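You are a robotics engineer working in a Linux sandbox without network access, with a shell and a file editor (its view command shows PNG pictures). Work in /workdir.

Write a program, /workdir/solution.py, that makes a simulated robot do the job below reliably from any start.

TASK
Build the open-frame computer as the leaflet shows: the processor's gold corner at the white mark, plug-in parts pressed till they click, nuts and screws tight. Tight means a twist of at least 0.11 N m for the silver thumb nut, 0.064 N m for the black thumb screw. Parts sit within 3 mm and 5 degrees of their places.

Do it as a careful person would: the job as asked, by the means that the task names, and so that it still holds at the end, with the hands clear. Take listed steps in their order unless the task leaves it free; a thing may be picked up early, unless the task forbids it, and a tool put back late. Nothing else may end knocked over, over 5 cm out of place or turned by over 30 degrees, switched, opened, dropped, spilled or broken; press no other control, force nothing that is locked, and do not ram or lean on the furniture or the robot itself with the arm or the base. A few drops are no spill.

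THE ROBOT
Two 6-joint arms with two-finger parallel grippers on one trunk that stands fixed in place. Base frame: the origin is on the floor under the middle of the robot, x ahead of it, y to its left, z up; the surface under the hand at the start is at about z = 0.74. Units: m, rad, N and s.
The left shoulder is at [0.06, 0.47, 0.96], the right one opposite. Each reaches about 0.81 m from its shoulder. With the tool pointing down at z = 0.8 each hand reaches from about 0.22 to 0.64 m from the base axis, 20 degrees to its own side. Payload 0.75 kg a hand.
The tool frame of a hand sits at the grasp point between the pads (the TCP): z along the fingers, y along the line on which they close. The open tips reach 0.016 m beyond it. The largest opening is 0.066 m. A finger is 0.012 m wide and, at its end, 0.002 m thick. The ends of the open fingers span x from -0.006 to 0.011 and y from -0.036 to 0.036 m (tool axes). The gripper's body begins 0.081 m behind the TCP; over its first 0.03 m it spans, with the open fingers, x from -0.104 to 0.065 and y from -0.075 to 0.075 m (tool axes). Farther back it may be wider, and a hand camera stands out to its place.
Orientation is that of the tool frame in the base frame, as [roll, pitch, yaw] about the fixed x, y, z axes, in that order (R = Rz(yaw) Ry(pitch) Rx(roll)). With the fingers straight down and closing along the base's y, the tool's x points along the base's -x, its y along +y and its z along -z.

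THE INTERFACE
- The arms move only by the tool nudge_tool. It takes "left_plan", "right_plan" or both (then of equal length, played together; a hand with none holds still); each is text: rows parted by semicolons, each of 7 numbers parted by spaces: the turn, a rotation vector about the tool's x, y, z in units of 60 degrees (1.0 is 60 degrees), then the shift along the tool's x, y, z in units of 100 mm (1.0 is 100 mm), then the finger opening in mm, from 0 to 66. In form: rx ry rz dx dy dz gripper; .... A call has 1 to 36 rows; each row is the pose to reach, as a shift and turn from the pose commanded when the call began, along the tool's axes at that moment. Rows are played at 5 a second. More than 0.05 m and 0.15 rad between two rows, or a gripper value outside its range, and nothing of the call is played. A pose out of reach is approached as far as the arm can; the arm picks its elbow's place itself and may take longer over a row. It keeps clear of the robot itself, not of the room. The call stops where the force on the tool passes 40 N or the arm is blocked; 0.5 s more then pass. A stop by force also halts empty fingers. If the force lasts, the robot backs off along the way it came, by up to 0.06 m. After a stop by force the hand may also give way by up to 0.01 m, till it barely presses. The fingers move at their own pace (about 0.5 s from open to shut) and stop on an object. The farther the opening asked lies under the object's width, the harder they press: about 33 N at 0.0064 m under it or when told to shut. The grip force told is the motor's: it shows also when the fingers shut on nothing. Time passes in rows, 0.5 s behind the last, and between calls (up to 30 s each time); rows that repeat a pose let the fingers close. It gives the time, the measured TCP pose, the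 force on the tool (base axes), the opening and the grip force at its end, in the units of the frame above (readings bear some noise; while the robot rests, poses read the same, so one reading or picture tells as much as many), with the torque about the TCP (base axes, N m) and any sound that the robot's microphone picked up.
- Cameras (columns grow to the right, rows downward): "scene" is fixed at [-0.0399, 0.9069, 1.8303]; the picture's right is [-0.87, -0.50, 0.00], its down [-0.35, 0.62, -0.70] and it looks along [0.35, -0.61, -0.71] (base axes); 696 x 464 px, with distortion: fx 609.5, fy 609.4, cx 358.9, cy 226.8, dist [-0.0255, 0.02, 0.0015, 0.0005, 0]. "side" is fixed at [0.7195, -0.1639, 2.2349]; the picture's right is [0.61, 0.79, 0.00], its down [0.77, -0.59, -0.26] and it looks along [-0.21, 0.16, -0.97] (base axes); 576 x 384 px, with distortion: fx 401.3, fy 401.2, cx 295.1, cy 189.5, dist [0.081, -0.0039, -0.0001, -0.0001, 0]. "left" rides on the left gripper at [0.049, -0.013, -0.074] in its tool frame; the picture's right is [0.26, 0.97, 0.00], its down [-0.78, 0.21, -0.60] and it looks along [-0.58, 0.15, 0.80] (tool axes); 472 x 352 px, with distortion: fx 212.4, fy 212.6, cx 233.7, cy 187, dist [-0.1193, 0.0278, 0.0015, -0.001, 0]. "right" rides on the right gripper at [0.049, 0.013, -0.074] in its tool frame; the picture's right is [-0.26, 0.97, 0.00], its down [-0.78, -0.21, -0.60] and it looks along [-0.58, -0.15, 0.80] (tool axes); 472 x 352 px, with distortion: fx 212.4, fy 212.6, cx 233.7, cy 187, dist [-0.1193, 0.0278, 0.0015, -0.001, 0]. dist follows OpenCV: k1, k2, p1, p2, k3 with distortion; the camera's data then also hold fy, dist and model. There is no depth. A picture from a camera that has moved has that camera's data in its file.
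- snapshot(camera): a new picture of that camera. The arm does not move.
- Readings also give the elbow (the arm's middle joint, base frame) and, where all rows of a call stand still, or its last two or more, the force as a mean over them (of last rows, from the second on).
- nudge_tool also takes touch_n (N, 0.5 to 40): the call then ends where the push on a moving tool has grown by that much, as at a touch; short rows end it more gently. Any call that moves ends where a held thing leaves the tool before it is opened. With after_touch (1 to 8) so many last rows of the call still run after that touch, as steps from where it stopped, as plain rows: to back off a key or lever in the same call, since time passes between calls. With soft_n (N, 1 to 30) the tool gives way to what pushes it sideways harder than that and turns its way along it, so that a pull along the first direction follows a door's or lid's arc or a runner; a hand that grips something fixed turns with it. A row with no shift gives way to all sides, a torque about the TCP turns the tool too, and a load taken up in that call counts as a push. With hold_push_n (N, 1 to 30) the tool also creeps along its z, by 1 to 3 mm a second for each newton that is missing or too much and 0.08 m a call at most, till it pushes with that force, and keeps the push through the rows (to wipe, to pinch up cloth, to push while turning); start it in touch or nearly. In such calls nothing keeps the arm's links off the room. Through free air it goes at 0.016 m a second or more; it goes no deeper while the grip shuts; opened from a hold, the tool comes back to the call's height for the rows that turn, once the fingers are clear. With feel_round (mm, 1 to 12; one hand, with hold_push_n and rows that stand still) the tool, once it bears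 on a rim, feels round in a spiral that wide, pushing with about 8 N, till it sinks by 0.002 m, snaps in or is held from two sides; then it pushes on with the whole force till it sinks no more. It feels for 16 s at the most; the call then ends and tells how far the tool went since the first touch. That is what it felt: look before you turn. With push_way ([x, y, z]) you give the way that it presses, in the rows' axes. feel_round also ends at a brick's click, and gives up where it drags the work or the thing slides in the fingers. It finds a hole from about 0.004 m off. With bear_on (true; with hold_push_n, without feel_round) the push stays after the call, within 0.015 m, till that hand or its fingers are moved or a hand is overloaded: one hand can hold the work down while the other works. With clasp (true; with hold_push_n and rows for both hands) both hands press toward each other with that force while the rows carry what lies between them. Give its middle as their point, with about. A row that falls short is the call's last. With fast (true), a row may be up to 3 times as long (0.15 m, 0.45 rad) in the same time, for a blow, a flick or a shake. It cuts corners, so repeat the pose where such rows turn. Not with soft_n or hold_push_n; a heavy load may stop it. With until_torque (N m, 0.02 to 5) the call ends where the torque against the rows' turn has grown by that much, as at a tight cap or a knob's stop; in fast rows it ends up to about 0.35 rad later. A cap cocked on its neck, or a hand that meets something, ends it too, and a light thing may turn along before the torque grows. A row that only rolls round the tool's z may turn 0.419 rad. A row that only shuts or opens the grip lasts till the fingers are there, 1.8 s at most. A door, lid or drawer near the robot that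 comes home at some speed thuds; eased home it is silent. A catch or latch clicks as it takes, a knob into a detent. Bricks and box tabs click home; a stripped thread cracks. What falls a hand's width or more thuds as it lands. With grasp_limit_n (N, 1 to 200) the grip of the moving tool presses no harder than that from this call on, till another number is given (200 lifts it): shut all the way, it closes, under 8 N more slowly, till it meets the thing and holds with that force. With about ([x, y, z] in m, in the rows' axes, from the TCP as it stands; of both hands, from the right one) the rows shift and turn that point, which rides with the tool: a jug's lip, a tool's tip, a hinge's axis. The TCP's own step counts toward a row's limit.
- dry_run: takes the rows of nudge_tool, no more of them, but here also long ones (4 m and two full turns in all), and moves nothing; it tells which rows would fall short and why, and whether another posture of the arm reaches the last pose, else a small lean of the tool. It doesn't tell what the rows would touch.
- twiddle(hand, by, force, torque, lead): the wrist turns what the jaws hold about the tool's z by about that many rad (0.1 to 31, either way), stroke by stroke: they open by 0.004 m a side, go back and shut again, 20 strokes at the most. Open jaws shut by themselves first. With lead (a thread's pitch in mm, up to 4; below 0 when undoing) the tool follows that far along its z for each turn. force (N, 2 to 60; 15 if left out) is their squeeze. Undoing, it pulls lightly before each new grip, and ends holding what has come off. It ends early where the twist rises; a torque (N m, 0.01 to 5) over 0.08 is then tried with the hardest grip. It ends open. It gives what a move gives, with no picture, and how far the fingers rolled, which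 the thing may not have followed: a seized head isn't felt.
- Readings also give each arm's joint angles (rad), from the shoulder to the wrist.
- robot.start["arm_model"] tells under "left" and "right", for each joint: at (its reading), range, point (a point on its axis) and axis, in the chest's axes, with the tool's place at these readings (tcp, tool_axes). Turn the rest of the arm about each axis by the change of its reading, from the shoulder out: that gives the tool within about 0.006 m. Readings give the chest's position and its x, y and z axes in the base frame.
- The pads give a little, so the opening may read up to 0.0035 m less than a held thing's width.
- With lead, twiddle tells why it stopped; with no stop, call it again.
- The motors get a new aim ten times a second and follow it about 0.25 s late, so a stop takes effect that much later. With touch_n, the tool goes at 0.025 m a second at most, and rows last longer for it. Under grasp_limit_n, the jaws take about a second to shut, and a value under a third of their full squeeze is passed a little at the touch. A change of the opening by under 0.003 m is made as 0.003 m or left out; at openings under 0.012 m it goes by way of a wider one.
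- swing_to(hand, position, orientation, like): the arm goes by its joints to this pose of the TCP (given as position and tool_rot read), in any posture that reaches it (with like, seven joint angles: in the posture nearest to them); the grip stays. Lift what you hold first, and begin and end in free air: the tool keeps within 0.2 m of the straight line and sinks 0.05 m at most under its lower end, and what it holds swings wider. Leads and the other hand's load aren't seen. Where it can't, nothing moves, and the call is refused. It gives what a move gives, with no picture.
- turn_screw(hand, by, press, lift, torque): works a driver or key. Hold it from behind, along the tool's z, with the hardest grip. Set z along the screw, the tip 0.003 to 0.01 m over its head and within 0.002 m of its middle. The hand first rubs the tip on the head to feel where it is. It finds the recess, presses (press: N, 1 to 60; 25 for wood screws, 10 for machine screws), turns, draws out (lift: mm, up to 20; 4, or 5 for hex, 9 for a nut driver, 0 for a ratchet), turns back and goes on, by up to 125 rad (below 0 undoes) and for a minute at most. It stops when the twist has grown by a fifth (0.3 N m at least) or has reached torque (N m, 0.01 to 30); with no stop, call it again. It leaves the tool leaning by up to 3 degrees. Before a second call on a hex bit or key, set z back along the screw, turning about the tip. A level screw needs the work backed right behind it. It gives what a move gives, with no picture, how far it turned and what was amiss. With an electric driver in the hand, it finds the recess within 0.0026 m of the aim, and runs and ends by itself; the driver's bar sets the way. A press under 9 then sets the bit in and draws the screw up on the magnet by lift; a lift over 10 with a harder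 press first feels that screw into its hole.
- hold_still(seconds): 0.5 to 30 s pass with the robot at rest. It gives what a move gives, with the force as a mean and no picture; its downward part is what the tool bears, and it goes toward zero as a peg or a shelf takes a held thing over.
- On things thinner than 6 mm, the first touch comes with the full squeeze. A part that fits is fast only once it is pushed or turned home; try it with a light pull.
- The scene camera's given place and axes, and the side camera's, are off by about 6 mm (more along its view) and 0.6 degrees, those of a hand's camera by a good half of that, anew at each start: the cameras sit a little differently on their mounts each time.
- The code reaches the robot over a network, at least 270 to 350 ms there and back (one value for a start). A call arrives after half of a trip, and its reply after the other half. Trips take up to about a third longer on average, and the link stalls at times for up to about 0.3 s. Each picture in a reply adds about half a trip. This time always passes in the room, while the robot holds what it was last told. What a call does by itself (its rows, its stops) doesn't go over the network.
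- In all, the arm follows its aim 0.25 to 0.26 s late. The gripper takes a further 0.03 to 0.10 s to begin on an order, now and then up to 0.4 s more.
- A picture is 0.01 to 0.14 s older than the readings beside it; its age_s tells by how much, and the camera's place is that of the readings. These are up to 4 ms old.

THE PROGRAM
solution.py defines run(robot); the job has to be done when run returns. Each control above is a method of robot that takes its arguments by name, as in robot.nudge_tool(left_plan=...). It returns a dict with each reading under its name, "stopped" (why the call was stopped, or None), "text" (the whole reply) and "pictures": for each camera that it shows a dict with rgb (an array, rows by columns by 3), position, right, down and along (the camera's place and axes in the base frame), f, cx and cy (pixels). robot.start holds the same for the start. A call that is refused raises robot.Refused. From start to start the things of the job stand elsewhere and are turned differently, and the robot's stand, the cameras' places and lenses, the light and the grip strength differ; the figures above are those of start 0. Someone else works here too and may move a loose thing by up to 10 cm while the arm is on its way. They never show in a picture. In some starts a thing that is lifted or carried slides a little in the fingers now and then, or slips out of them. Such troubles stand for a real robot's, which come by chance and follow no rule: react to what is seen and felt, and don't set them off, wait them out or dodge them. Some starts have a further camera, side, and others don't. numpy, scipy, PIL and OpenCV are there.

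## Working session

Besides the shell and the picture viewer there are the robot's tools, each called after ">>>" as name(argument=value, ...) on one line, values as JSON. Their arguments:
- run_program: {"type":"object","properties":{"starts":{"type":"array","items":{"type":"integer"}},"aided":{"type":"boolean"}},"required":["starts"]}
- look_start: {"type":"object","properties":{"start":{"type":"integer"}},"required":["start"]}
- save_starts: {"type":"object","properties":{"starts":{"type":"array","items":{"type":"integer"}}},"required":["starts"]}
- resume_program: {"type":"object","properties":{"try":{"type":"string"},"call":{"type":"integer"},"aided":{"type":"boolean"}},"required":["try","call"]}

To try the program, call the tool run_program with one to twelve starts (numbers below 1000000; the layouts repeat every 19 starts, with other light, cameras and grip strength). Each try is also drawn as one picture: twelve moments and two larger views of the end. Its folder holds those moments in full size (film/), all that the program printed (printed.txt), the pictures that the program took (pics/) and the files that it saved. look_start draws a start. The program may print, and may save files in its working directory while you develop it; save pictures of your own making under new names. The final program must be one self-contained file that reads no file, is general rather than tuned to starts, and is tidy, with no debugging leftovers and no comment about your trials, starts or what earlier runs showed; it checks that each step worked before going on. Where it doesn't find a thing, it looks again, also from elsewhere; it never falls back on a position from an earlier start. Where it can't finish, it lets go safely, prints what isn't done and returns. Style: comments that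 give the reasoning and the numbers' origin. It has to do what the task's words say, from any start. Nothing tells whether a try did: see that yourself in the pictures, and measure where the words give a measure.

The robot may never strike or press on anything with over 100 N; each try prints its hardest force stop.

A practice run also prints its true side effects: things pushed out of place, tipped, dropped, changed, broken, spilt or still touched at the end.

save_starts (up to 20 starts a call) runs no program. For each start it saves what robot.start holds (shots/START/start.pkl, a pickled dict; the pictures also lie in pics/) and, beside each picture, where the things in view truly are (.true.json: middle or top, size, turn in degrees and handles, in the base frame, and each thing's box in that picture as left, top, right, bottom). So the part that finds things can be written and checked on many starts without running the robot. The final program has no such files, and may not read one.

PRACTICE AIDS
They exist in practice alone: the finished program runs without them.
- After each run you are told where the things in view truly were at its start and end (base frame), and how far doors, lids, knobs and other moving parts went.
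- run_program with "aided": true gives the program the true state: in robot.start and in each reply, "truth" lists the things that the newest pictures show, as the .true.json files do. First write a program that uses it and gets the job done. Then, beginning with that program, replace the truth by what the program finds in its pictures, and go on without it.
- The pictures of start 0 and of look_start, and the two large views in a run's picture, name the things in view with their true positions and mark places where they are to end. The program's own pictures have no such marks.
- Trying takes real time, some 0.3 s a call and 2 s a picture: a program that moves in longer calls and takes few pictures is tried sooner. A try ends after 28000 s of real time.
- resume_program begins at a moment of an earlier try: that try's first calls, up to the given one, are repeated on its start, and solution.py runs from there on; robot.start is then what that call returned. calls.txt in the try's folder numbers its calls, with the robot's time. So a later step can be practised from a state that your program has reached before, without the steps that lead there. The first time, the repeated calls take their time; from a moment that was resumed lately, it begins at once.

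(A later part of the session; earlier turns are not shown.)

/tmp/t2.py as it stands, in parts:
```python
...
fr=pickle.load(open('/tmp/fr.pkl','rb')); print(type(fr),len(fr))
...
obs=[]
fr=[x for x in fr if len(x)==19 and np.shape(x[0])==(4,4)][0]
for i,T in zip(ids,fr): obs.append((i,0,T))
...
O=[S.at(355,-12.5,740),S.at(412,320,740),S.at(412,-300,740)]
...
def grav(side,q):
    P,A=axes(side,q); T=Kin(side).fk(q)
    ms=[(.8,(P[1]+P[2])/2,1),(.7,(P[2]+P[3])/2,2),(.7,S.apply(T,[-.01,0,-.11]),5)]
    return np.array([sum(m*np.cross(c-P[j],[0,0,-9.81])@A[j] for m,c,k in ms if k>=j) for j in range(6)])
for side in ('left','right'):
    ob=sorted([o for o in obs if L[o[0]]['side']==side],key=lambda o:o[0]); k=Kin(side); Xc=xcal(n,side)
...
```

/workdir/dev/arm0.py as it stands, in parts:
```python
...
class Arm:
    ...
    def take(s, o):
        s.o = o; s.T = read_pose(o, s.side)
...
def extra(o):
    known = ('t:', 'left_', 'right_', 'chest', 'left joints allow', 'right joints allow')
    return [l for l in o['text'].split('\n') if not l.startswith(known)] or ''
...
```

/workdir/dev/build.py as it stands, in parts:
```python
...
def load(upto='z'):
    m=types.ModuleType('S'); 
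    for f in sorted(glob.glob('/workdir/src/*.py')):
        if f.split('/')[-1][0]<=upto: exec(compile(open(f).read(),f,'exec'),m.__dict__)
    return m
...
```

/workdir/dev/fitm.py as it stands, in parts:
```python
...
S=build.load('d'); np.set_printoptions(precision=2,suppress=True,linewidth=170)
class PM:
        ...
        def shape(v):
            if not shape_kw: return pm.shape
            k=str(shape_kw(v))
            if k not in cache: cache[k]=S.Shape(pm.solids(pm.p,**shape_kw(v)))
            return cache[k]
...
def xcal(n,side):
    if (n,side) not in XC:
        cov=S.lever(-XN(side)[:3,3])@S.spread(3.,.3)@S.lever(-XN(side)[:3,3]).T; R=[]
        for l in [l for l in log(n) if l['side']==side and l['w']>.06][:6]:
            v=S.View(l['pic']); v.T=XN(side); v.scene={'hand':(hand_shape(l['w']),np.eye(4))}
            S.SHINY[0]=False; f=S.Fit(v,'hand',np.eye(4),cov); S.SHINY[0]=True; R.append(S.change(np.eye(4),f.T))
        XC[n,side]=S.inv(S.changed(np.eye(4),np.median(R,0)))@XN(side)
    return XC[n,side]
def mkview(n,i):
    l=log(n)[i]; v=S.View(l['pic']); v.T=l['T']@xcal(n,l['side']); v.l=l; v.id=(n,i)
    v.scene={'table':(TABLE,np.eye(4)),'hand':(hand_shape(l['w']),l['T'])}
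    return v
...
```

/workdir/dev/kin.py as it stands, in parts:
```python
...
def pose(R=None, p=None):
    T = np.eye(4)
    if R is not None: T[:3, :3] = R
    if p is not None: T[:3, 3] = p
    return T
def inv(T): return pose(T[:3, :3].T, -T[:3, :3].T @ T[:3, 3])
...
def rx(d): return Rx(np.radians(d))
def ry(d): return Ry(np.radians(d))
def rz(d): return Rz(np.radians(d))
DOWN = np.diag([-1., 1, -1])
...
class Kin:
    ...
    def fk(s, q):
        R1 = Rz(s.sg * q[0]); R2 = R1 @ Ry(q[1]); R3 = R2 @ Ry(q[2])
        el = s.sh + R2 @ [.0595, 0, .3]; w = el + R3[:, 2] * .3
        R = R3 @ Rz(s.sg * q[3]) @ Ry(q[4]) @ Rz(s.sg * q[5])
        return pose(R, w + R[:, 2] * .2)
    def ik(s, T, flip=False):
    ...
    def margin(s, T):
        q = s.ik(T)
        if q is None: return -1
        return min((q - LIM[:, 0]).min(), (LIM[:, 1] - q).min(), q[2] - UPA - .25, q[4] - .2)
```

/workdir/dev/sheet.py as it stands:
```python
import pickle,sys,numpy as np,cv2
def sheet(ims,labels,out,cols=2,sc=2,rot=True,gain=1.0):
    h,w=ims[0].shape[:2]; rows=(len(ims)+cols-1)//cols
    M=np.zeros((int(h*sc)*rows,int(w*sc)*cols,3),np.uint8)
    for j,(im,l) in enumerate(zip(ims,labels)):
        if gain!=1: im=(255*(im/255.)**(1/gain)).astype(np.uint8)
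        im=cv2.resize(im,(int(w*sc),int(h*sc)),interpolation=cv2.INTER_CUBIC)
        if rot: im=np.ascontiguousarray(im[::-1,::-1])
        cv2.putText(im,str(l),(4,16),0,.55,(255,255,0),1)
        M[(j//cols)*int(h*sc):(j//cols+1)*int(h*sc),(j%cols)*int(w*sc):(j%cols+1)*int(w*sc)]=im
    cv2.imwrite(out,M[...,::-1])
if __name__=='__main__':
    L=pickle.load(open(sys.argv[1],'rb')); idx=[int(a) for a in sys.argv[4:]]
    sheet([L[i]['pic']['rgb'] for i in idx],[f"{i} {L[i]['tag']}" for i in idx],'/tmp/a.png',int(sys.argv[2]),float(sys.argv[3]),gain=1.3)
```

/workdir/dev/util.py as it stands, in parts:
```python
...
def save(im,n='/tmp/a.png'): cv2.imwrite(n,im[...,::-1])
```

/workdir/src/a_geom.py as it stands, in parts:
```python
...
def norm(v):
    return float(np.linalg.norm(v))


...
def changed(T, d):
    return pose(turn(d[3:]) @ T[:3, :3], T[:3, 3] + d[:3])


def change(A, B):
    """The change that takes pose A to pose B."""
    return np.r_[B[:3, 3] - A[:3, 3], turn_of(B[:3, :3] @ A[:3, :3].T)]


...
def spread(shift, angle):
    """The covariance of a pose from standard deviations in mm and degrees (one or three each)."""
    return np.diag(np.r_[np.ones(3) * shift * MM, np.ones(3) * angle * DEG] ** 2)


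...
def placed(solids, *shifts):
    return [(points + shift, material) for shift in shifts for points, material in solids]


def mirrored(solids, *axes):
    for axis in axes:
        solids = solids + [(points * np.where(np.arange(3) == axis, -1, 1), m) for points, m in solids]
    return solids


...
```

```bash
cd /workdir; export OMP_NUM_THREADS=1; python3 - <<'E'
t=open('/tmp/t2.py').read()
t=t.replace("fr=[x for x in fr if len(x)==19 and np.shape(x[0])==(4,4)][0]","print([type(x) for x in fr], str(fr[1][0])[:400]); fr=[x[-1] if np.shape(x[-1])==(4,4) else x[0] for x in fr[1]]")
open('/tmp/t2.py','w').write(t)
E
python3 /tmp/t2.py
```

```text
<class 'tuple'> 2
[<class 'numpy.ndarray'>, <class 'list'>] (('004_start10', 0), array([[ 1.  , -0.01, -0.03,  0.36],
       [ 0.01,  1.  ,  0.02, -0.02],
       [ 0.03, -0.02,  1.  ,  0.74],
       [ 0.  ,  0.  ,  0.  ,  1.  ]]))
41 0 d [ 2.47 -0.31  0.88  2.02 -1.74 -2.52] dq [ 0.85  2.9  -5.84 -2.95  3.45 -1.99] g [ 8.07  3.03  0.01 -0.03 -0.  ]
42 0 d [-2.43  0.64 -4.16  1.67 -2.15 -4.43] dq [ 0.9   0.34 -0.13 -2.87 -0.01 -1.93] g [ 6.38  2.65 -0.16  0.11 -0.  ]
43 0 d [ 0.55 -0.41 -1.93  2.82 -1.92 -3.16] dq [ 0.86  1.38 -2.53 -2.97  2.07 -1.77] g [ 8.16  3.25 -0.03  0.2   0.  ]
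44 0 d [-3.77 -2.17 -3.13  2.3  -2.17 -4.16] dq [ 0.94  0.53 -0.97 -2.94  1.   -1.81] g [ 7.56  3.07 -0.18  0.23  0.  ]
45 0 d [ 1.23 -0.83 -0.08  3.11 -2.41 -3.26] dq [ 0.93  0.96 -1.66 -3.34  1.52 -1.85] g [ 7.97  3.22  0.11  0.21 -0.  ]
0 0 d [ 1.   -1.42  2.27  1.28  1.87 -0.46] dq [-0.98 -0.14 -0.06  2.31  0.26 -0.21] g [7.63 3.14 0.01 0.08 0.01]
1 0 d [ 0.55 -2.07  2.2   1.31  1.91 -0.76] dq [-0.96 -0.38  0.54  2.31  0.07 -0.15] g [ 7.9   3.16 -0.04  0.07  0.01]
2 0 d [-0.04 -1.16  1.05  1.04  1.74 -1.22] dq [-0.76 -0.14  0.02  2.12  0.3  -0.12] g [ 6.69  3.18 -0.    0.21  0.  ]
3 0 d [-0.72 -1.82  1.96  1.41  1.83 -0.72] dq [-0.89 -0.47  0.65  2.35  0.02 -0.44] g [ 7.45  3.16 -0.12  0.09  0.  ]
4 0 d [-0.93 -1.56  2.72  1.3   1.74 -0.44] dq [-0.77 -0.52  0.66  2.17  0.11 -0.2 ] g [ 7.92  3.09 -0.15  0.   -0.01]
5 0 d [-2.16 -1.33  1.92  0.89  1.91 -1.01] dq [-0.65 -0.61  1.09  2.09 -0.03  0.07] g [ 8.17  3.03 -0.06 -0.03  0.  ]
6 0 d [ 0.92 -3.92  0.63  0.82  1.17 -1.98] dq [-0.72 -0.56  0.68  1.47 -0.18  0.65] g [ 7.23  2.84  0.19  0.08 -0.01]
7 0 d [ 1.4  -2.25  0.99  1.06  1.56 -1.9 ] dq [-0.81 -0.33  0.34  2.33 -0.14 -0.21] g [ 6.83  2.81  0.03  0.24 -0.  ]
8 0 d [ 0.23 -0.73  2.72  1.18  1.65 -1.49] dq [-0.76 -0.37  0.37  2.32  0.08 -0.32] g [ 7.17  2.89 -0.13  0.13  0.  ]
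9 0 d [-0.52 -2.53  0.39  0.87  1.81 -1.37] dq [-0.81 -0.42  0.54  2.1  -0.   -0.08] g [ 7.53  2.93  0.15 -0.02  0.  ]
10 0 d [-0.75 -1.32  1.76  1.86  1.09 -0.31] dq [-0.81 -1.28  2.29  2.12 -1.18 -0.37] g [ 7.98  3.08 -0.04  0.01  0.  ]
11 0 d [-1.73 -5.64 -1.57  0.91  0.37 -1.83] dq [-0.33 -0.66  1.3   0.06 -0.41  1.97] g [ 6.12  3.05  0.25  0.16 -0.  ]
12 0 d [ 1.57 -1.36  1.66  1.67  1.43 -1.38] dq [-0.89 -0.   -0.21  2.69  0.49 -0.66] g [ 5.91  3.12 -0.08  0.32 -0.  ]
13 0 d [ 0.16 -0.15  3.03  1.78  1.37 -0.79] dq [-0.81 -0.02 -0.14  2.28  0.52 -0.3 ] g [ 7.05  3.13 -0.23  0.08  0.  ]
14 2 d [ 0.39  0.62  1.44  1.89  1.28 -0.97] dq [-0.9   0.46 -0.91  2.19  1.01 -0.29] g [ 6.54  2.98 -0.03 -0.06  0.  ]
15 2 d [-0.3  -4.37  0.2   1.01  0.53 -1.84] dq [-0.82 -0.39  0.2   1.47  0.1   0.06] g [ 3.31  2.74  0.15  0.21 -0.  ]
16 2 d [ 1.31 -0.15  4.03  2.01  0.56 -1.23] dq [-1.04 -0.08 -0.38  2.4   1.05 -0.76] g [ 4.01  2.84 -0.19  0.14  0.  ]
17 2 d [ 3.12 -1.34  4.88  2.22  0.69 -0.83] dq [-1.2   0.51 -1.14  2.13  1.66 -0.69] g [ 5.34  2.78 -0.28 -0.07 -0.  ]
18 2 d [ 1.74 -0.43  4.09  2.5   1.12 -0.61] dq [-1.11  0.69 -1.48  2.47  1.67 -0.66] g [ 6.71  2.84 -0.19 -0.19  0.  ]
19 2 d [ 0.46 -1.7   2.34  2.16  1.49 -1.01] dq [-1.25  0.36 -1.    2.47  1.27 -0.7 ] g [ 6.67  2.87 -0.02 -0.17  0.  ]
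20 2 d [ 0.07 -0.44  2.54  1.91  1.34 -0.99] dq [-1.01  0.33 -1.09  2.24  1.23 -0.37] g [ 6.55  2.89  0.03 -0.18  0.  ]
21 2 d [-1.08  2.01  1.53  1.13  1.22 -1.97] dq [-0.65  0.07 -0.43  2.05  0.67  0.12] g [ 5.45  2.45 -0.   -0.06  0.  ]
22 2 d [ 0.16 -3.37  1.29  0.57  0.84 -2.15] dq [-0.77 -0.39 -0.05  2.34  0.61 -0.7 ] g [3.93 2.06 0.09 0.14 0.  ]
23 2 d [ 0.54 -2.11 -0.21  1.44  0.85 -2.45] dq [-0.96 -0.13  0.33  3.44 -0.4  -1.31] g [ 3.8   2.14 -0.02  0.26 -0.01]
```

```bash
cd /workdir; export OMP_NUM_THREADS=1; cat >> /tmp/t2.py <<'E'
print('=====')
SH=[PM('frame').shape,PM('ltray').shape,PM('rtray').shape]
M=[]
for i,j,T in sorted(obs,key=lambda o:o[0]):
    v=mkview(n,i); v.scene['o']=(SH[j],T); f=S.Fit(v,'o',T,S.spread(3,1)); M.append((i,j,f.T,f.info,f.quality))
pickle.dump(M,open('/tmp/M.pkl','wb'))
E
sed -i 's/ZS=~21.2;GI/ZS=~21.2;GI/; s/PE=~0.0/PE=~2.0/' dev/m/frame.txt
python3 - <<'E'
t=open('/workdir/dev/m/ltray.txt').read()
t=t.replace("placed(COOLER, (100, 50, 6))","placed(COOLER, (114.5, 50, 6))").replace("(6, ~13.5)), (100, 50, 0))","(6, ~13.5)), (114.5, 50, 0))")
import re
t=re.sub(r"CX, CY, CT = .*?\nFAN", "COOLER = box('fins', 22, 46, (34, 119)) + box('grey', 22, 46, (119, 120.5)) + box('copper', 17, 17, (0, 12)) + mirrored(box('black', (-51, -12), (46.5, 49.5), (28, 63)), 1)\nFAN", t, flags=re.S)
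open('/workdir/dev/m/ltray.txt','w').write(t)
E
python3 /tmp/t2.py >/dev/null
cat > /tmp/t3.py <<'E'
exec(open('/tmp/t2.py').read().split("for side in ('left','right'):")[0])
M=pickle.load(open('/tmp/M.pkl','rb'))
for side in ('left','right'):
  ms=[m for m in M if L[m[0]]['side']==side and m[4]>.25]; k=Kin(side); Xc=xcal(n,side)
  for mode in (0,1,2):
    def res(p,raw=False):
        out=[];rw=[]
        for i,j,T,info,qq in ms:
            l=L[i]; g=grav(side,l['q']); dq=p[:6]*S.DEG
            if mode>=1: dq=dq+p[6:12]*S.DEG*g*[0,.1,.2,2,2,2]
            if mode>=2: dq=dq+p[36:42]*S.DEG*np.tanh(g/.03)
            H=S.changed(l['T'],S.change(k.fk(l['q']),k.fk(l['q']+dq)))@S.changed(np.eye(4),p[12:18]*np.r_[[1e-3]*3,[S.DEG]*3])
            Oj=S.changed(O[j],p[18+6*j:24+6*j]*np.r_[[1e-3]*3,[S.DEG]*3])
            e=S.change(T,l['T']@S.inv(H)@Oj); w,U=np.linalg.eigh(info); out+=list(np.sqrt(np.maximum(w,0))*(U.T@e))
            rw.append((i,S.change(H,Oj@S.inv(T)@l['T'])*[1e3,1e3,1e3,57.3,57.3,57.3],np.linalg.norm(out[-6:])))
        if raw: return rw
        return np.r_[out,p[:6]/3,p[6:12]/1,p[12:15]/1,p[15:18]/.5,p[18:36]/np.tile([1,1,.3,.05,.05,.2],3),p[36:]/.3]
    r=least_squares(res,np.zeros(42),loss='soft_l1',f_scale=2); p=r.x
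    rw=res(p,True); E=np.array([x[1] for x in rw])
    print(side,mode,'cost %.0f'%r.cost,'off',p[:6],'comp',p[6:12],'cam',p[12:18],'bl',p[36:],'\n   rms',np.sqrt((E**2).mean(0)),'med',np.median(np.abs(E),0),'chi',np.median([x[2] for x in rw]))
  print(p[18:36].reshape(3,6))
  for x in rw: print(x[0],x[1],'%.1f'%x[2])
E
python3 /tmp/t3.py
```

```text
<class 'tuple'> 2
[<class 'numpy.ndarray'>, <class 'list'>] (('004_start10', 0), array([[ 1.  , -0.01, -0.03,  0.36],
       [ 0.01,  1.  ,  0.02, -0.02],
       [ 0.03, -0.02,  1.  ,  0.74],
       [ 0.  ,  0.  ,  0.  ,  1.  ]]))
left 0 cost 403 off [ 0.77  0.    0.19 -2.69  0.59 -2.11] comp [-0. -0. -0.  0.  0.  0.] cam [ 0.14 -0.44  0.09 -0.05 -0.34  0.04] bl [0. 0. 0. 0. 0. 0.] 
   rms [1.   0.66 0.65 0.2  0.27 0.17] med [0.56 0.44 0.38 0.14 0.09 0.11] chi 7.297224837995268
left 1 cost 344 off [ 0.8  -0.16  0.25 -2.73  0.52 -2.02] comp [ 0.    0.22 -0.26 -0.13  0.5   0.23] cam [-0.06 -0.36  0.69 -0.01 -0.29  0.06] bl [0. 0. 0. 0. 0. 0.] 
   rms [0.91 0.63 0.63 0.21 0.32 0.19] med [0.5  0.46 0.35 0.14 0.15 0.12] chi 7.276787764565032
left 2 cost 322 off [ 0.79 -0.11  0.24 -2.75  0.54 -2.07] comp [ 0.    0.2  -0.27  0.09  0.52  0.02] cam [ 0.12 -0.21  0.53  0.01 -0.3   0.03] bl [-0.   -0.    0.   -0.12 -0.03  0.03] 
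   rms [0.93 0.63 0.65 0.2  0.33 0.19] med [0.48 0.46 0.31 0.13 0.16 0.11] chi 5.734428484168955
[[-2.63  1.91 -0.01 -0.07  0.2   0.  ]
 [-1.87  1.44 -1.56 -0.03 -0.08  0.13]
 [-0.    0.    0.   -0.   -0.    0.  ]]
24 [ 2.86  0.19 -0.04 -0.13  0.28 -0.3 ] 8.6
25 [-0.62 -0.93  0.32  0.13 -0.2   0.01] 5.2
26 [ 0.84  0.05 -0.72 -0.09  0.18 -0.03] 3.0
27 [ 1.72 -0.12 -0.45  0.06  0.77  0.14] 6.7
28 [-0.41  0.06 -0.83 -0.11 -0.09  0.07] 4.0
29 [-0.29  0.26 -0.05 -0.02  0.04  0.22] 2.9
30 [ 0.3   1.02  0.03 -0.21  0.17 -0.18] 5.8
31 [ 1.22  1.28  0.35  0.29  0.22 -0.2 ] 14.8
34 [-1.19 -0.92 -0.87  0.11 -1.01  0.49] 9.6
35 [ 0.12 -0.5  -0.96  0.36  0.04 -0.04] 2.8
36 [ 0.52  0.17 -0.28  0.04  0.12 -0.02] 4.4
37 [ 0.18 -0.59 -0.06  0.14  0.01 -0.09] 7.0
38 [0.43 0.17 0.08 0.24 0.17 0.11] 7.7
39 [-0.03 -0.19  0.31  0.15  0.06  0.1 ] 2.5
40 [ 0.13 -0.53  0.12  0.43  0.06  0.37] 5.6
41 [ 0.68 -0.81  1.74  0.09  0.15  0.01] 10.1
42 [-0.56  0.08 -1.1   0.05 -0.42  0.11] 15.8
43 [ 0.28 -0.53 -0.08  0.35  0.24  0.14] 5.0
44 [-0.67 -1.17  0.75  0.09 -0.01 -0.07] 23.4
45 [-0.08 -0.41  0.14  0.24  0.02  0.12] 4.3
right 0 cost 440 off [-0.7   0.02 -0.3   2.04  0.53  0.06] comp [-0.  0.  0. -0.  0.  0.] cam [-0.56 -0.03 -0.06 -0.11 -0.07 -0.01] bl [0. 0. 0. 0. 0. 0.] 
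   rms [0.82 0.73 0.57 0.2  0.23 0.16] med [0.5  0.27 0.39 0.14 0.11 0.08] chi 5.903787933594925
right 1 cost 415 off [-0.71 -0.07 -0.44  2.05  0.49  0.02] comp [-0.    0.25 -0.03 -0.12  0.31 -0.18] cam [-0.56  0.    0.28 -0.1  -0.05 -0.01] bl [0. 0. 0. 0. 0. 0.] 
   rms [0.75 0.7  0.57 0.21 0.24 0.17] med [0.35 0.29 0.4  0.13 0.13 0.09] chi 6.486883409922365
right 2 cost 406 off [-0.7   0.09 -0.52  2.04  0.52  0.04] comp [ 0.    0.2  -0.08  0.11  0.43 -0.11] cam [-0.53  0.01 -0.22 -0.09 -0.09  0.01] bl [ 0.    0.   -0.01 -0.09 -0.04 -0.14] 
   rms [0.71 0.66 0.58 0.2  0.24 0.16] med [0.46 0.25 0.45 0.15 0.11 0.09] chi 7.147040500784666
[[ 0.76  1.99 -0.61 -0.04 -0.03 -0.04]
 [-0.   -0.    0.    0.   -0.   -0.  ]
 [ 1.67  1.76  0.04 -0.   -0.13 -0.21]]
0 [ 1.32  0.87  0.33  0.16  0.2  -0.09] 15.5
1 [ 0.66 -0.13 -0.24  0.02  0.22 -0.21] 3.5
2 [-0.2   0.29 -0.75 -0.04 -0.11 -0.01] 4.5
3 [ 0.04 -1.05 -0.45  0.09  0.    0.12] 7.1
4 [ 0.2   0.1   0.31  0.04 -0.08  0.08] 4.2
5 [-1.9  -0.18 -0.39 -0.36  0.13 -0.1 ] 28.9
6 [ 0.34 -0.83  0.8   0.06 -0.38 -0.22] 17.9
7 [-0.18  0.24  0.06  0.35 -0.09 -0.07] 9.4
8 [-0.46 -0.25  0.12  0.1  -0.24  0.04] 3.9
9 [-0.31 -0.08 -0.2   0.07  0.17  0.  ] 8.8
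10 [-0.09  0.44 -0.52  0.19 -0.11  0.06] 8.5
11 [ 0.31 -1.05 -0.45 -0.19 -0.05  0.11] 12.9
12 [ 0.02  0.68 -0.77  0.12 -0.09  0.02] 4.7
13 [-0.46  0.42 -0.8   0.02 -0.    0.09] 3.5
14 [ 0.63  0.08  0.09 -0.15  0.25 -0.05] 2.5
15 [-0.97  0.12 -0.45 -0.15 -0.45  0.14] 2.7
16 [-0.97  0.2   0.1   0.04 -0.01  0.15] 10.0
17 [ 0.8  -1.63  0.56  0.22  0.3   0.32] 9.4
21 [ 0.07  1.27  0.2  -0.28  0.02 -0.23] 5.9
22 [-0.65  0.18  0.63 -0.16  0.04  0.09] 6.0
23 [-0.84  0.14 -1.59  0.51 -0.68 -0.39] 11.0
```

```bash
cd /workdir
cat > dev/e4.py <<'E'
def run(robot):
    out=[]
    for side in ('right','left'):
        a=Arm(robot,side); sg=a.k.sg
        def go(T,tag,**kw):
            o=a.go(T,verbose=False,**kw); out.append(dict(side=side,tag=tag,cmd=T.copy(),T=a.T.copy(),F=o[side+'_contact_force'],M=o[side+'_wrist_torque'],t=o['t'],q=o[side+'_joint angles'],text=extra(o)))
        def still(s,tag):
            o=robot.hold_still(seconds=s); a.take(o); out.append(dict(side=side,tag=tag,cmd=a.cmd.copy(),T=a.T.copy(),F=o[side+'_contact_force'],M=o[side+'_wrist_torque'],t=o['t'],q=o[side+'_joint angles'],text=extra(o)))
        home=a.T.copy()
        T0=pose(DOWN,[.36,-.06*sg,.92])
        go(T0,'arrive'); still(1,'still'); still(5,'still'); go(T0,'rep',hold=5)
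        for ax in range(3):
            for d in (1,2,3,4,6,8,10,8,6,4,2,0,-2,-4,-6,-4,-2,0):
                T=T0.copy(); T[ax,3]+=d/1000; go(T,'ax%d'%ax)
        rng=np.random.default_rng(0)
        for k in range(25):
            T=pose(rz(rng.uniform(-60,60))@rx(rng.uniform(-25,25))@ry(rng.uniform(-25,25))@DOWN,[rng.uniform(.28,.52),sg*rng.uniform(-.4,-.08),rng.uniform(.9,1.)])
            if a.k.margin(T)<.1: continue
            go(T,'rand'); still(1,'still')
            for j in range(3):
                T=T.copy(); T[:3,3]+=rng.normal(size=3)*.004; go(T,'small')
        go(pose(DOWN,[.33,-.3*sg,1.02]),'home')
    pickle.dump(out,open('ctl.pkl','wb'))
E
cat dev/kin.py dev/arm0.py dev/e4.py > solution.py
```

```text
(no output)
```

>>> run_program(starts=[10,13])

```text
start 10: the program ran to its end; ended at 492 s after 353 calls; force stops 0; side effects: none; picture: runs/007_start10/film.png
truly, at the start (base frame, m): processor middle [0.297, 0.375, 0.756], turned -90.0 degrees; red socket frame middle [0.362, -0.255, 0.757], turned -90.0 degrees; cooler fan middle [0.6, 0.421, 0.786], turned 121.0 degrees; silver thumb nut middle [0.309, -0.215, 0.753], turned -172.0 degrees; silver thumb nut middle [0.25, -0.281, 0.749], turned -86.0 degrees; gold heat shield middle [0.357, 0.375, 0.752], turned -90.0 degrees; memory module middle [0.362, 0.28, 0.765], turned -90.0 degrees; memory module middle [0.362, 0.232, 0.765], turned -90.0 degrees; tower cooler middle [0.512, 0.37, 0.807], turned -90.0 degrees; sound card middle [0.439, -0.328, 0.8], turned -90.0 degrees; graphics card middle [0.517, -0.299, 0.8], turned -90.0 degrees; black thumb screw middle [0.297, -0.33, 0.759], turned -90.0 degrees; black thumb screw middle [0.27, -0.363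, 0.753], turned 65.0 degrees; purple system disk middle [0.512, 0.245, 0.796], turned -90.0 degrees; open computer frame middle [0.407, 0.01, 0.801], turned -90.0 degrees; card holder middle [0.412, -0.3, 0.761], turned -90.0 degrees
truly, at the end (base frame, m): processor middle [0.297, 0.375, 0.756], turned -90.0 degrees; red socket frame middle [0.362, -0.255, 0.757], turned -90.0 degrees; cooler fan middle [0.6, 0.421, 0.786], turned 121.0 degrees; silver thumb nut middle [0.309, -0.215, 0.753], turned -172.0 degrees; silver thumb nut middle [0.25, -0.281, 0.749], turned -86.0 degrees; gold heat shield middle [0.357, 0.375, 0.752], turned -90.0 degrees; memory module middle [0.362, 0.28, 0.765], turned -90.0 degrees; memory module middle [0.362, 0.232, 0.765], turned -90.0 degrees; tower cooler middle [0.512, 0.37, 0.807], turned -90.0 degrees; sound card middle [0.439, -0.328, 0.8], turned -90.0 degrees; graphics card middle [0.517, -0.299, 0.8], turned -90.0 degrees; black thumb screw middle [0.297, -0.33, 0.759], turned -90.0 degrees; black thumb screw middle [0.27, -0.363, 0.753], turned 65.0 degrees; purple system disk middle [0.512, 0.245, 0.796], turned -90.0 degrees; memory holder middle [0.412, 0.32, 0.754], turned -90.0 degrees; card holder middle [0.412, -0.3, 0.761], turned -90.0 degrees

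start 13: the program ran to its end; ended at 492 s after 353 calls; force stops 0; side effects: none; picture: runs/007_start13/film.png
truly, at the start (base frame, m): processor middle [0.285, 0.389, 0.756], turned -87.0 degrees; red socket frame middle [0.362, -0.255, 0.757], turned -90.0 degrees; cooler fan middle [0.41, 0.391, 0.792], turned -87.0 degrees; silver thumb nut middle [0.292, -0.215, 0.753], turned -90.0 degrees; silver thumb nut middle [0.247, -0.255, 0.747], turned -137.0 degrees; gold heat shield middle [0.345, 0.392, 0.752], turned -87.0 degrees; memory module middle [0.355, 0.297, 0.765], turned -87.0 degrees; memory module middle [0.358, 0.249, 0.765], turned -87.0 degrees; tower cooler middle [0.593, 0.4, 0.776], turned 88.0 degrees; sound card middle [0.439, -0.328, 0.8], turned -90.0 degrees; graphics card middle [0.591, -0.262, 0.762], turned 87.0 degrees; black thumb screw middle [0.263, -0.304, 0.753], turned 63.0 degrees; black thumb screw middle [0.345, -0.397, 0.753], turned 46.0 degrees; purple system disk middle [0.507, 0.271, 0.796], turned -87.0 degrees; open computer frame middle [0.407, 0.01, 0.801], turned -90.0 degrees; card holder middle [0.412, -0.3, 0.761], turned -90.0 degrees
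truly, at the end (base frame, m): processor middle [0.285, 0.389, 0.756], turned -87.0 degrees; red socket frame middle [0.362, -0.255, 0.757], turned -90.0 degrees; cooler fan middle [0.41, 0.391, 0.792], turned -87.0 degrees; silver thumb nut middle [0.292, -0.215, 0.753], turned -90.0 degrees; silver thumb nut middle [0.247, -0.255, 0.747], turned -137.0 degrees; gold heat shield middle [0.345, 0.392, 0.752], turned -87.0 degrees; memory module middle [0.355, 0.297, 0.765], turned -87.0 degrees; memory module middle [0.358, 0.249, 0.765], turned -87.0 degrees; tower cooler middle [0.593, 0.4, 0.776], turned 88.0 degrees; sound card middle [0.439, -0.328, 0.8], turned -90.0 degrees; graphics card middle [0.591, -0.262, 0.762], turned 87.0 degrees; black thumb screw middle [0.263, -0.304, 0.753], turned 63.0 degrees; black thumb screw middle [0.345, -0.397, 0.753], turned 46.0 degrees; purple system disk middle [0.507, 0.271, 0.796], turned -87.0 degrees; memory holder middle [0.403, 0.34, 0.754], turned -87.0 degrees; card holder middle [0.412, -0.3, 0.761], turned -90.0 degrees
```

```bash
cd /workdir; export OMP_NUM_THREADS=1; python3 - <<'E'
import sys; sys.path.insert(0,'dev')
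from util import *
D=pickle.load(open('runs/007_start10/ctl.pkl','rb')); np.set_printoptions(precision=1,suppress=True,linewidth=200)
k=Kin('right'); D=[d for d in D if d['side']=='right']; q0=k.ik(D[0]['cmd']); p0=D[0]['cmd'][:3,3]
for d in D[:22]+D[40:84]:
    qc,qm=k.ik(d['cmd']),k.ik(d['T'])
    print(d['tag'][:5].ljust(5),d['t'],'c',(d['cmd'][:3,3]-p0)*1e3,'e',(d['T']-d['cmd'])[:3,3]*1e3,'qe mrad',(qm-qc)*1e3,'F',np.array(d['F']),d['text'])
E
```

```text
arriv 1.5 c [0. 0. 0.] e [ 0.9 -2.7  1.9] qe mrad [-2.6  1.4 -8.9 -5.1 19.3 -3.3] F [ -7.4 -10.8  -2.2] 
still 3.4 c [0. 0. 0.] e [ 1.5 -1.3  2. ] qe mrad [ -1.7   4.9 -15.3  -5.6  19.5  -2.3] F [ -7.5 -10.9  -0.6] 
still 9.2 c [0. 0. 0.] e [ 2.2 -0.4  2.5] qe mrad [ -2.4   6.  -18.9  -4.   18.2  -3.3] F [-2.7 -5.3 -0.4] 
rep   11.2 c [0. 0. 0.] e [ 2.1 -0.2  2.4] qe mrad [ -2.    6.5 -19.3  -4.   18.2  -2.9] F [-2.9 -5.1  0.4] 
ax0   12.3 c [1. 0. 0.] e [ 1.1 -0.1  2.4] qe mrad [ -0.3   4.5 -16.   -4.   16.7  -3.2] F [-3.5 -5.7 -0.5] 
ax0   13.4 c [2. 0. 0.] e [0.2 0.  2.4] qe mrad [  1.2   2.8 -13.   -4.   15.5  -1.7] F [-4.  -5.3  0.1] 
ax0   14.5 c [3. 0. 0.] e [-0.8  0.   2. ] qe mrad [ 2.8  0.8 -8.2 -4.  12.7  1.9] F [-7.1 -9.5 -1.9] 
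ax0   15.5 c [4. 0. 0.] e [-1.7  0.1  2. ] qe mrad [ 4.3 -1.  -5.1 -4.  11.4  3.5] F [-7.3 -7.9 -1.1] 
ax0   16.6 c [6. 0. 0.] e [-3.1  1.2  1.1] qe mrad [ 7.6  2.1 -7.3 -3.5 13.3  6.7] F [ -8.1 -11.6  -1.1] 
ax0   17.6 c [8. 0. 0.] e [-3.3  0.3  0.6] qe mrad [ 6.9 -0.9 -0.5 -3.6  9.4  5.9] F [-8.8 -8.9 -1.1] 
ax0   18.6 c [10.  0.  0.] e [-3.  -0.2  0.1] qe mrad [ 5.8 -1.4  2.2 -3.6  7.3  6.8] F [ -9.4 -11.8  -2.4] 
ax0   19.7 c [8. 0. 0.] e [-0.8 -0.1  0.2] qe mrad [ 2.5  4.  -7.6 -3.6 11.7  3.5] F [-3.3 -3.7 -1.5] 
ax0   20.7 c [6. 0. 0.] e [1.3 0.  0.2] qe mrad [ -1.1   8.  -14.5  -2.4  13.   -0.3] F [0.4 1.9 1.5] 
ax0   21.7 c [4. 0. 0.] e [ 3.6  1.  -0.4] qe mrad [ -3.6  14.1 -23.1  -2.2  11.9  -2.7] F [5.8 5.8 2.5] 
ax0   22.8 c [2. 0. 0.] e [ 3.1  0.2 -4.1] qe mrad [ -3.9  18.1 -17.4  -2.    8.6  -5.1] F [7.1 9.3 0.8] 
ax0   23.8 c [0. 0. 0.] e [ 4.1  0.4 -4.6] qe mrad [ -5.3  21.3 -21.3  -1.9   9.3  -6.5] F [7.2 9.7 0.5] 
ax0   24.8 c [-2.  0.  0.] e [ 3.8 -0.8 -8.2] qe mrad [ -6.2  26.3 -17.6  -2.1   9.2  -7.4] F [ 9.9 11.8  0. ] 
ax0   25.9 c [-4.  0.  0.] e [ 3.3 -0.5 -7.1] qe mrad [ -4.9  23.  -15.5  -2.4   7.6  -6.1] F [10.7 12.4  0.7] 
ax0   26.9 c [-6.  0.  0.] e [ 3.8  0.  -7. ] qe mrad [ -5.2  25.5 -20.1  -2.4   9.7  -6.3] F [10.1 11.6 -0.2] 
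ax0   27.9 c [-4.  0.  0.] e [ 1.7  0.3 -7.1] qe mrad [ -1.9  20.6 -11.4  -1.2   4.3  -4.3] F [ 9.2 11.9  1.3] 
ax0   29.0 c [-2.  0.  0.] e [-0.5  0.  -7. ] qe mrad [ 1.7 16.  -3.7 -2.4  2.9  0.6] F [ 4.1  6.3 -1.1] 
ax0   30.1 c [0. 0. 0.] e [-2.9 -0.2 -5.7] qe mrad [ 5.1 11.   0.4 -1.9  6.5  3.9] F [-4.5 -5.4 -4.2] 
ax2   50.3 c [0. 0. 1.] e [ 0.8 -2.3 -2.4] qe mrad [-3.1  5.4 -1.1 -2.3  7.2 -2.1] F [-7.3 -9.  -3. ] 
ax2   51.4 c [0. 0. 2.] e [ 0.5 -2.5 -3.1] qe mrad [-3.2  6.1  0.  -1.3  7.3 -4.6] F [-5.9 -7.4 -2.1] 
ax2   52.4 c [0. 0. 3.] e [ 0.6 -2.8 -3.7] qe mrad [-3.3  7.1  0.4 -2.5  7.6 -4.4] F [-4.5 -7.4 -2.7] 
ax2   53.4 c [0. 0. 4.] e [ 0.6 -2.7 -4.5] qe mrad [-3.4  7.3  2.7 -1.9  4.3 -4.7] F [-4.2 -5.3 -3.5] 
ax2   54.5 c [0. 0. 6.] e [ 0.  -3.  -5.8] qe mrad [-3.3  9.6  3.2 -0.4  6.3 -4.9] F [-4.2 -5.4 -4.1] 
ax2   55.6 c [0. 0. 8.] e [ 0.8 -2.2 -5.4] qe mrad [-3.5 11.4 -1.3 -0.9  6.2 -5. ] F [-5.5 -7.2 -3.9] 
ax2   56.7 c [ 0.  0. 10.] e [ 0.7 -2.2 -5.8] qe mrad [-3.3 11.4  0.1 -0.9  4.8 -4.9] F [-4.  -6.5 -4.3] 
ax2   57.8 c [0. 0. 8.] e [ 1.  -1.3 -3.4] qe mrad [-2.4 11.7 -8.6 -1.9 11.2 -3.7] F [-2.1 -2.3 -1. ] 
ax2   58.8 c [0. 0. 6.] e [ 2.   0.  -1.3] qe mrad [ -2.7   9.3 -11.6  -1.1   7.2  -4.1] F [4.9 5.8 1. ] 
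ax2   59.9 c [0. 0. 4.] e [2.4 0.4 0.5] qe mrad [ -3.    7.4 -14.5  -1.    8.3  -4.4] F [4.7 5.5 1.3] 
ax2   60.9 c [0. 0. 2.] e [2.7 0.9 2.4] qe mrad [ -2.7   6.  -18.4  -1.3  10.8  -4.1] F [3.3 3.1 1.9] 
ax2   61.9 c [0. 0. 0.] e [2.8 1.2 3.3] qe mrad [ -2.5   5.3 -20.4  -1.5  12.   -3.8] F [4.2 4.  3. ] 
ax2   62.9 c [ 0.  0. -2.] e [2.8 1.3 4.2] qe mrad [ -2.6   4.3 -21.6  -0.9  13.5  -4. ] F [3.4 3.3 3.1] 
ax2   63.9 c [ 0.  0. -4.] e [2.7 0.9 3.5] qe mrad [ -2.9   3.2 -17.4  -0.9  10.4  -4.3] F [4.  2.8 3. ] 
ax2   65.0 c [ 0.  0. -6.] e [2.6 1.  4.6] qe mrad [ -2.    1.4 -18.1  -2.5  11.6  -3.1] F [ 0.8 -1.3  3.2] 
ax2   66.0 c [ 0.  0. -4.] e [2.4 0.8 2.3] qe mrad [ -2.5   3.1 -13.2  -0.9   6.2  -3.9] F [1.1 0.6 1.6] 
ax2   67.1 c [ 0.  0. -2.] e [1.6 0.1 0.2] qe mrad [-2.   4.8 -8.9 -1.   5.4 -3.5] F [-2.  -2.2  0.1] 
ax2   68.1 c [0. 0. 0.] e [ 1.1 -0.6 -2. ] qe mrad [-1.5  6.1 -3.7 -2.6  2.7 -2.6] F [ 0.2 -1.  -0.5] 
rand  69.8 c [-76.  -79.8  71.3] e [ 2.1  2.1 -3.2] qe mrad [-6.3 12.2 -6.7  6.4 -6.3 -5.5] F [3.6 8.1 2.8] 
still 71.7 c [-76.  -79.8  71.3] e [ 2.5  0.7 -2.8] qe mrad [-5.5 10.3 -4.  -0.4 -3.3 -3.2] F [ 3.5  7.6 -0.2] 
small 72.7 c [-70.8 -76.   68.5] e [-2.3 -2.2 -1.3] qe mrad [ 3.5 -5.7 11.5 -0.6  0.1  2.9] F [-4.1 -7.2 -2.3] 
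small 73.8 c [-75.9 -78.5  68.6] e [ 3.   0.4 -1.6] qe mrad [-7.1  9.  -6.4  0.8 -0.6 -4.8] F [3.8 7.6 2.1] 
small 74.8 c [-85.2 -79.3  63.6] e [ 2.1  0.6 -2.1] qe mrad [-4.3 10.5 -6.3 -0.2  1.4 -3.3] F [3.9 8.8 0.9] 
rand  77.5 c [  -8.1 -204.7  -17.2] e [0.5 1.8 2.4] qe mrad [ 3.7 -6.   0.5  2.1 -6.6  0.2] F [2.2 2.2 2.2] 
still 79.3 c [  -8.1 -204.7  -17.2] e [0.2 1.9 2.1] qe mrad [ 2.7 -5.9  2.   7.2 -7.7  0.2] F [2.  2.2 1.9] 
small 80.4 c [  -2.6 -207.4  -15.8] e [-3.9  0.3 -1.6] qe mrad [ 4.4 -4.5 11.8  5.9 -4.   0.9] F [-8.  -2.8  0.2] 
small 81.5 c [   1.  -207.   -18.7] e [-4.1  0.3 -2.1] qe mrad [ 3.1 -2.   9.9  9.3  0.2 -1.8] F [-8.3 -3.2 -0.1] 
small 82.6 c [  -2.7 -208.9  -17.9] e [-0.1  2.3 -2.8] qe mrad [ 2.  12.2 -4.1 10.5 -0.6 -3.8] F [ 4.6  4.5 -0.6] 
rand  85.2 c [  93.2 -171.9   11. ] e [-3.  -2.5 -1.2] qe mrad [-3.9 -6.3 11.3  9.6  1.6  2.5] F [-7.9 -5.5 -0.1] 
still 87.0 c [  93.2 -171.9   11. ] e [-2.2 -2.3 -1.3] qe mrad [-2.7 -4.5  9.9  3.9  0.3  2.8] F [-7.6 -5.2 -0.9] 
small 88.1 c [  90.5 -172.4   14.2] e [-0.3 -2.  -4.4] qe mrad [-5.5  6.1  4.4  6.8 -1.9 -1.3] F [ 0.3  0.7 -2.3] 
small 89.1 c [  96.5 -177.4   20.2] e [-3.5  0.2 -6.8] qe mrad [ 2.   7.8  9.3  7.8 -1.4 -1.1] F [-3.5 -2.1 -3.6] 
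small 90.2 c [ 101.9 -174.3   21.3] e [-3.8  0.  -1.2] qe mrad [ 1.  -5.6 10.2 10.8  0.7  0.1] F [-8.3 -4.2 -1.4] 
rand  92.1 c [-59.8 -73.6  58.7] e [-1.1 -1.6  1.1] qe mrad [ 0.8 -8.7  9.3 -1.2 -2.5  6. ] F [-5.3 -8.7 -2.4] 
still 93.9 c [-59.8 -73.6  58.7] e [-1.  -1.4  1.6] qe mrad [ 0.5 -6.7  4.8 -0.4  2.2  6.5] F [-5.3 -9.5 -2.2] 
small 95.0 c [-64.7 -73.6  61.3] e [ 1.6 -0.1 -0.8] qe mrad [-2.9  3.5 -2.2 -1.2 -0.8 -1.3] F [ 1.4  0.9 -0.7] 
small 96.0 c [-69.8 -72.   63.1] e [ 2.1 -0.1 -2.4] qe mrad [-3.5  7.7 -2.7 -2.4 -1.1 -1.9] F [ 1.7  1.8 -0.7] 
small 97.1 c [-67.  -76.7  60.4] e [-0.8  3.4 -3.4] qe mrad [  6.1  15.1 -10.   -0.7   2.1   5. ] F [ 5.1 10.2 -0.3] 
rand  99.6 c [  59.3 -244.4   47.2] e [-0.3  3.4 -1.5] qe mrad [  1.3   8.1  -9.5  14.8   3.  -15.5] F [7.8 5.8 1.5] 
still 101.6 c [  59.3 -244.4   47.2] e [-0.2  3.3 -1.7] qe mrad [  1.6   7.4  -7.5  12.9   0.4 -14.3] F [6.4 4.8 0.6] 
small 102.7 c [  65.6 -239.1   49.7] e [-3.7 -0.6 -1.3] qe mrad [-0.5 -9.7 14.5 10.8 -6.1 -8. ] F [-8.6 -5.2 -2.1] 
small 103.8 c [  56.8 -238.9   52.5] e [ 3.5 -0.2 -3.2] qe mrad [-10.5  13.9 -10.4  10.1  -3.9 -16. ] F [8.2 4.9 0. ] 
small 104.8 c [  60.8 -241.4   59.8] e [-3.   0.7 -9.2] qe mrad [ 1.8 12.8 11.8  9.  -5.9 -2.9] F [-1.2 -0.2 -5.5] 
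rand  107.9 c [ 101.9 -180.8   32.9] e [-3.2  1.2  0.5] qe mrad [ 3.8 -8.6 13.5  2.9 -4.5  3.1] F [-11.6  -4.2  -1.8] 
```

```bash
cd /workdir; export OMP_NUM_THREADS=1; cat >> dev/util.py <<'E'
def plot(panels,out='/tmp/a.png',W=1500,H=220):
    """panels: list of (title, x, [ys])"""
    M=np.full((H*len(panels),W,3),255,np.uint8); C=[(200,0,0),(0,0,220),(0,150,0),(200,120,0),(150,0,150),(0,150,150)]
    for i,(t,x,ys) in enumerate(panels):
        x=np.array(x,float); lo=min(np.nanmin(y) for y in ys); hi=max(np.nanmax(y) for y in ys)+1e-9
        X=lambda a:int(50+(a-x.min())/(np.ptp(x)+1e-9)*(W-60)); Y=lambda b:int(i*H+H-12-(b-lo)/(hi-lo)*(H-30))
        st=10**np.floor(np.log10((hi-lo)/2)); st*=2 if (hi-lo)/st>10 else 1
        for g in np.arange(np.ceil(lo/st)*st,hi,st): cv2.line(M,(50,Y(g)),(W,Y(g)),(225,225,225)); cv2.putText(M,'%g'%round(g,4),(0,Y(g)+4),0,.4,(0,0,0))
        for y,c in zip(ys,C):
            P=np.array([(X(a),Y(b)) for a,b in zip(x,y) if np.isfinite(b)],np.int32); cv2.polylines(M,[P],False,c,1,cv2.LINE_AA)
            for p in P: cv2.circle(M,tuple(map(int,p)),2,c,-1)
        cv2.putText(M,t,(60,i*H+14),0,.5,(0,0,0))
    save(M,out)
E
python3 - <<'E'
import sys; sys.path.insert(0,'dev')
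from util import *
D=pickle.load(open('runs/007_start10/ctl.pkl','rb'))
k=Kin('right'); D=[d for d in D if d['side']=='right'][:58]; q0=k.ik(D[0]['cmd'])
t=[d['t'] for d in D]; qc=np.array([k.ik(d['cmd'])-q0 for d in D])*1e3; qm=np.array([k.ik(d['T'])-q0 for d in D])*1e3
plot([('joint %d red cmd, blue read'%j,t,[qc[:,j],qm[:,j]]) for j in range(6)],H=170)
E
```

```text
(no output)
```

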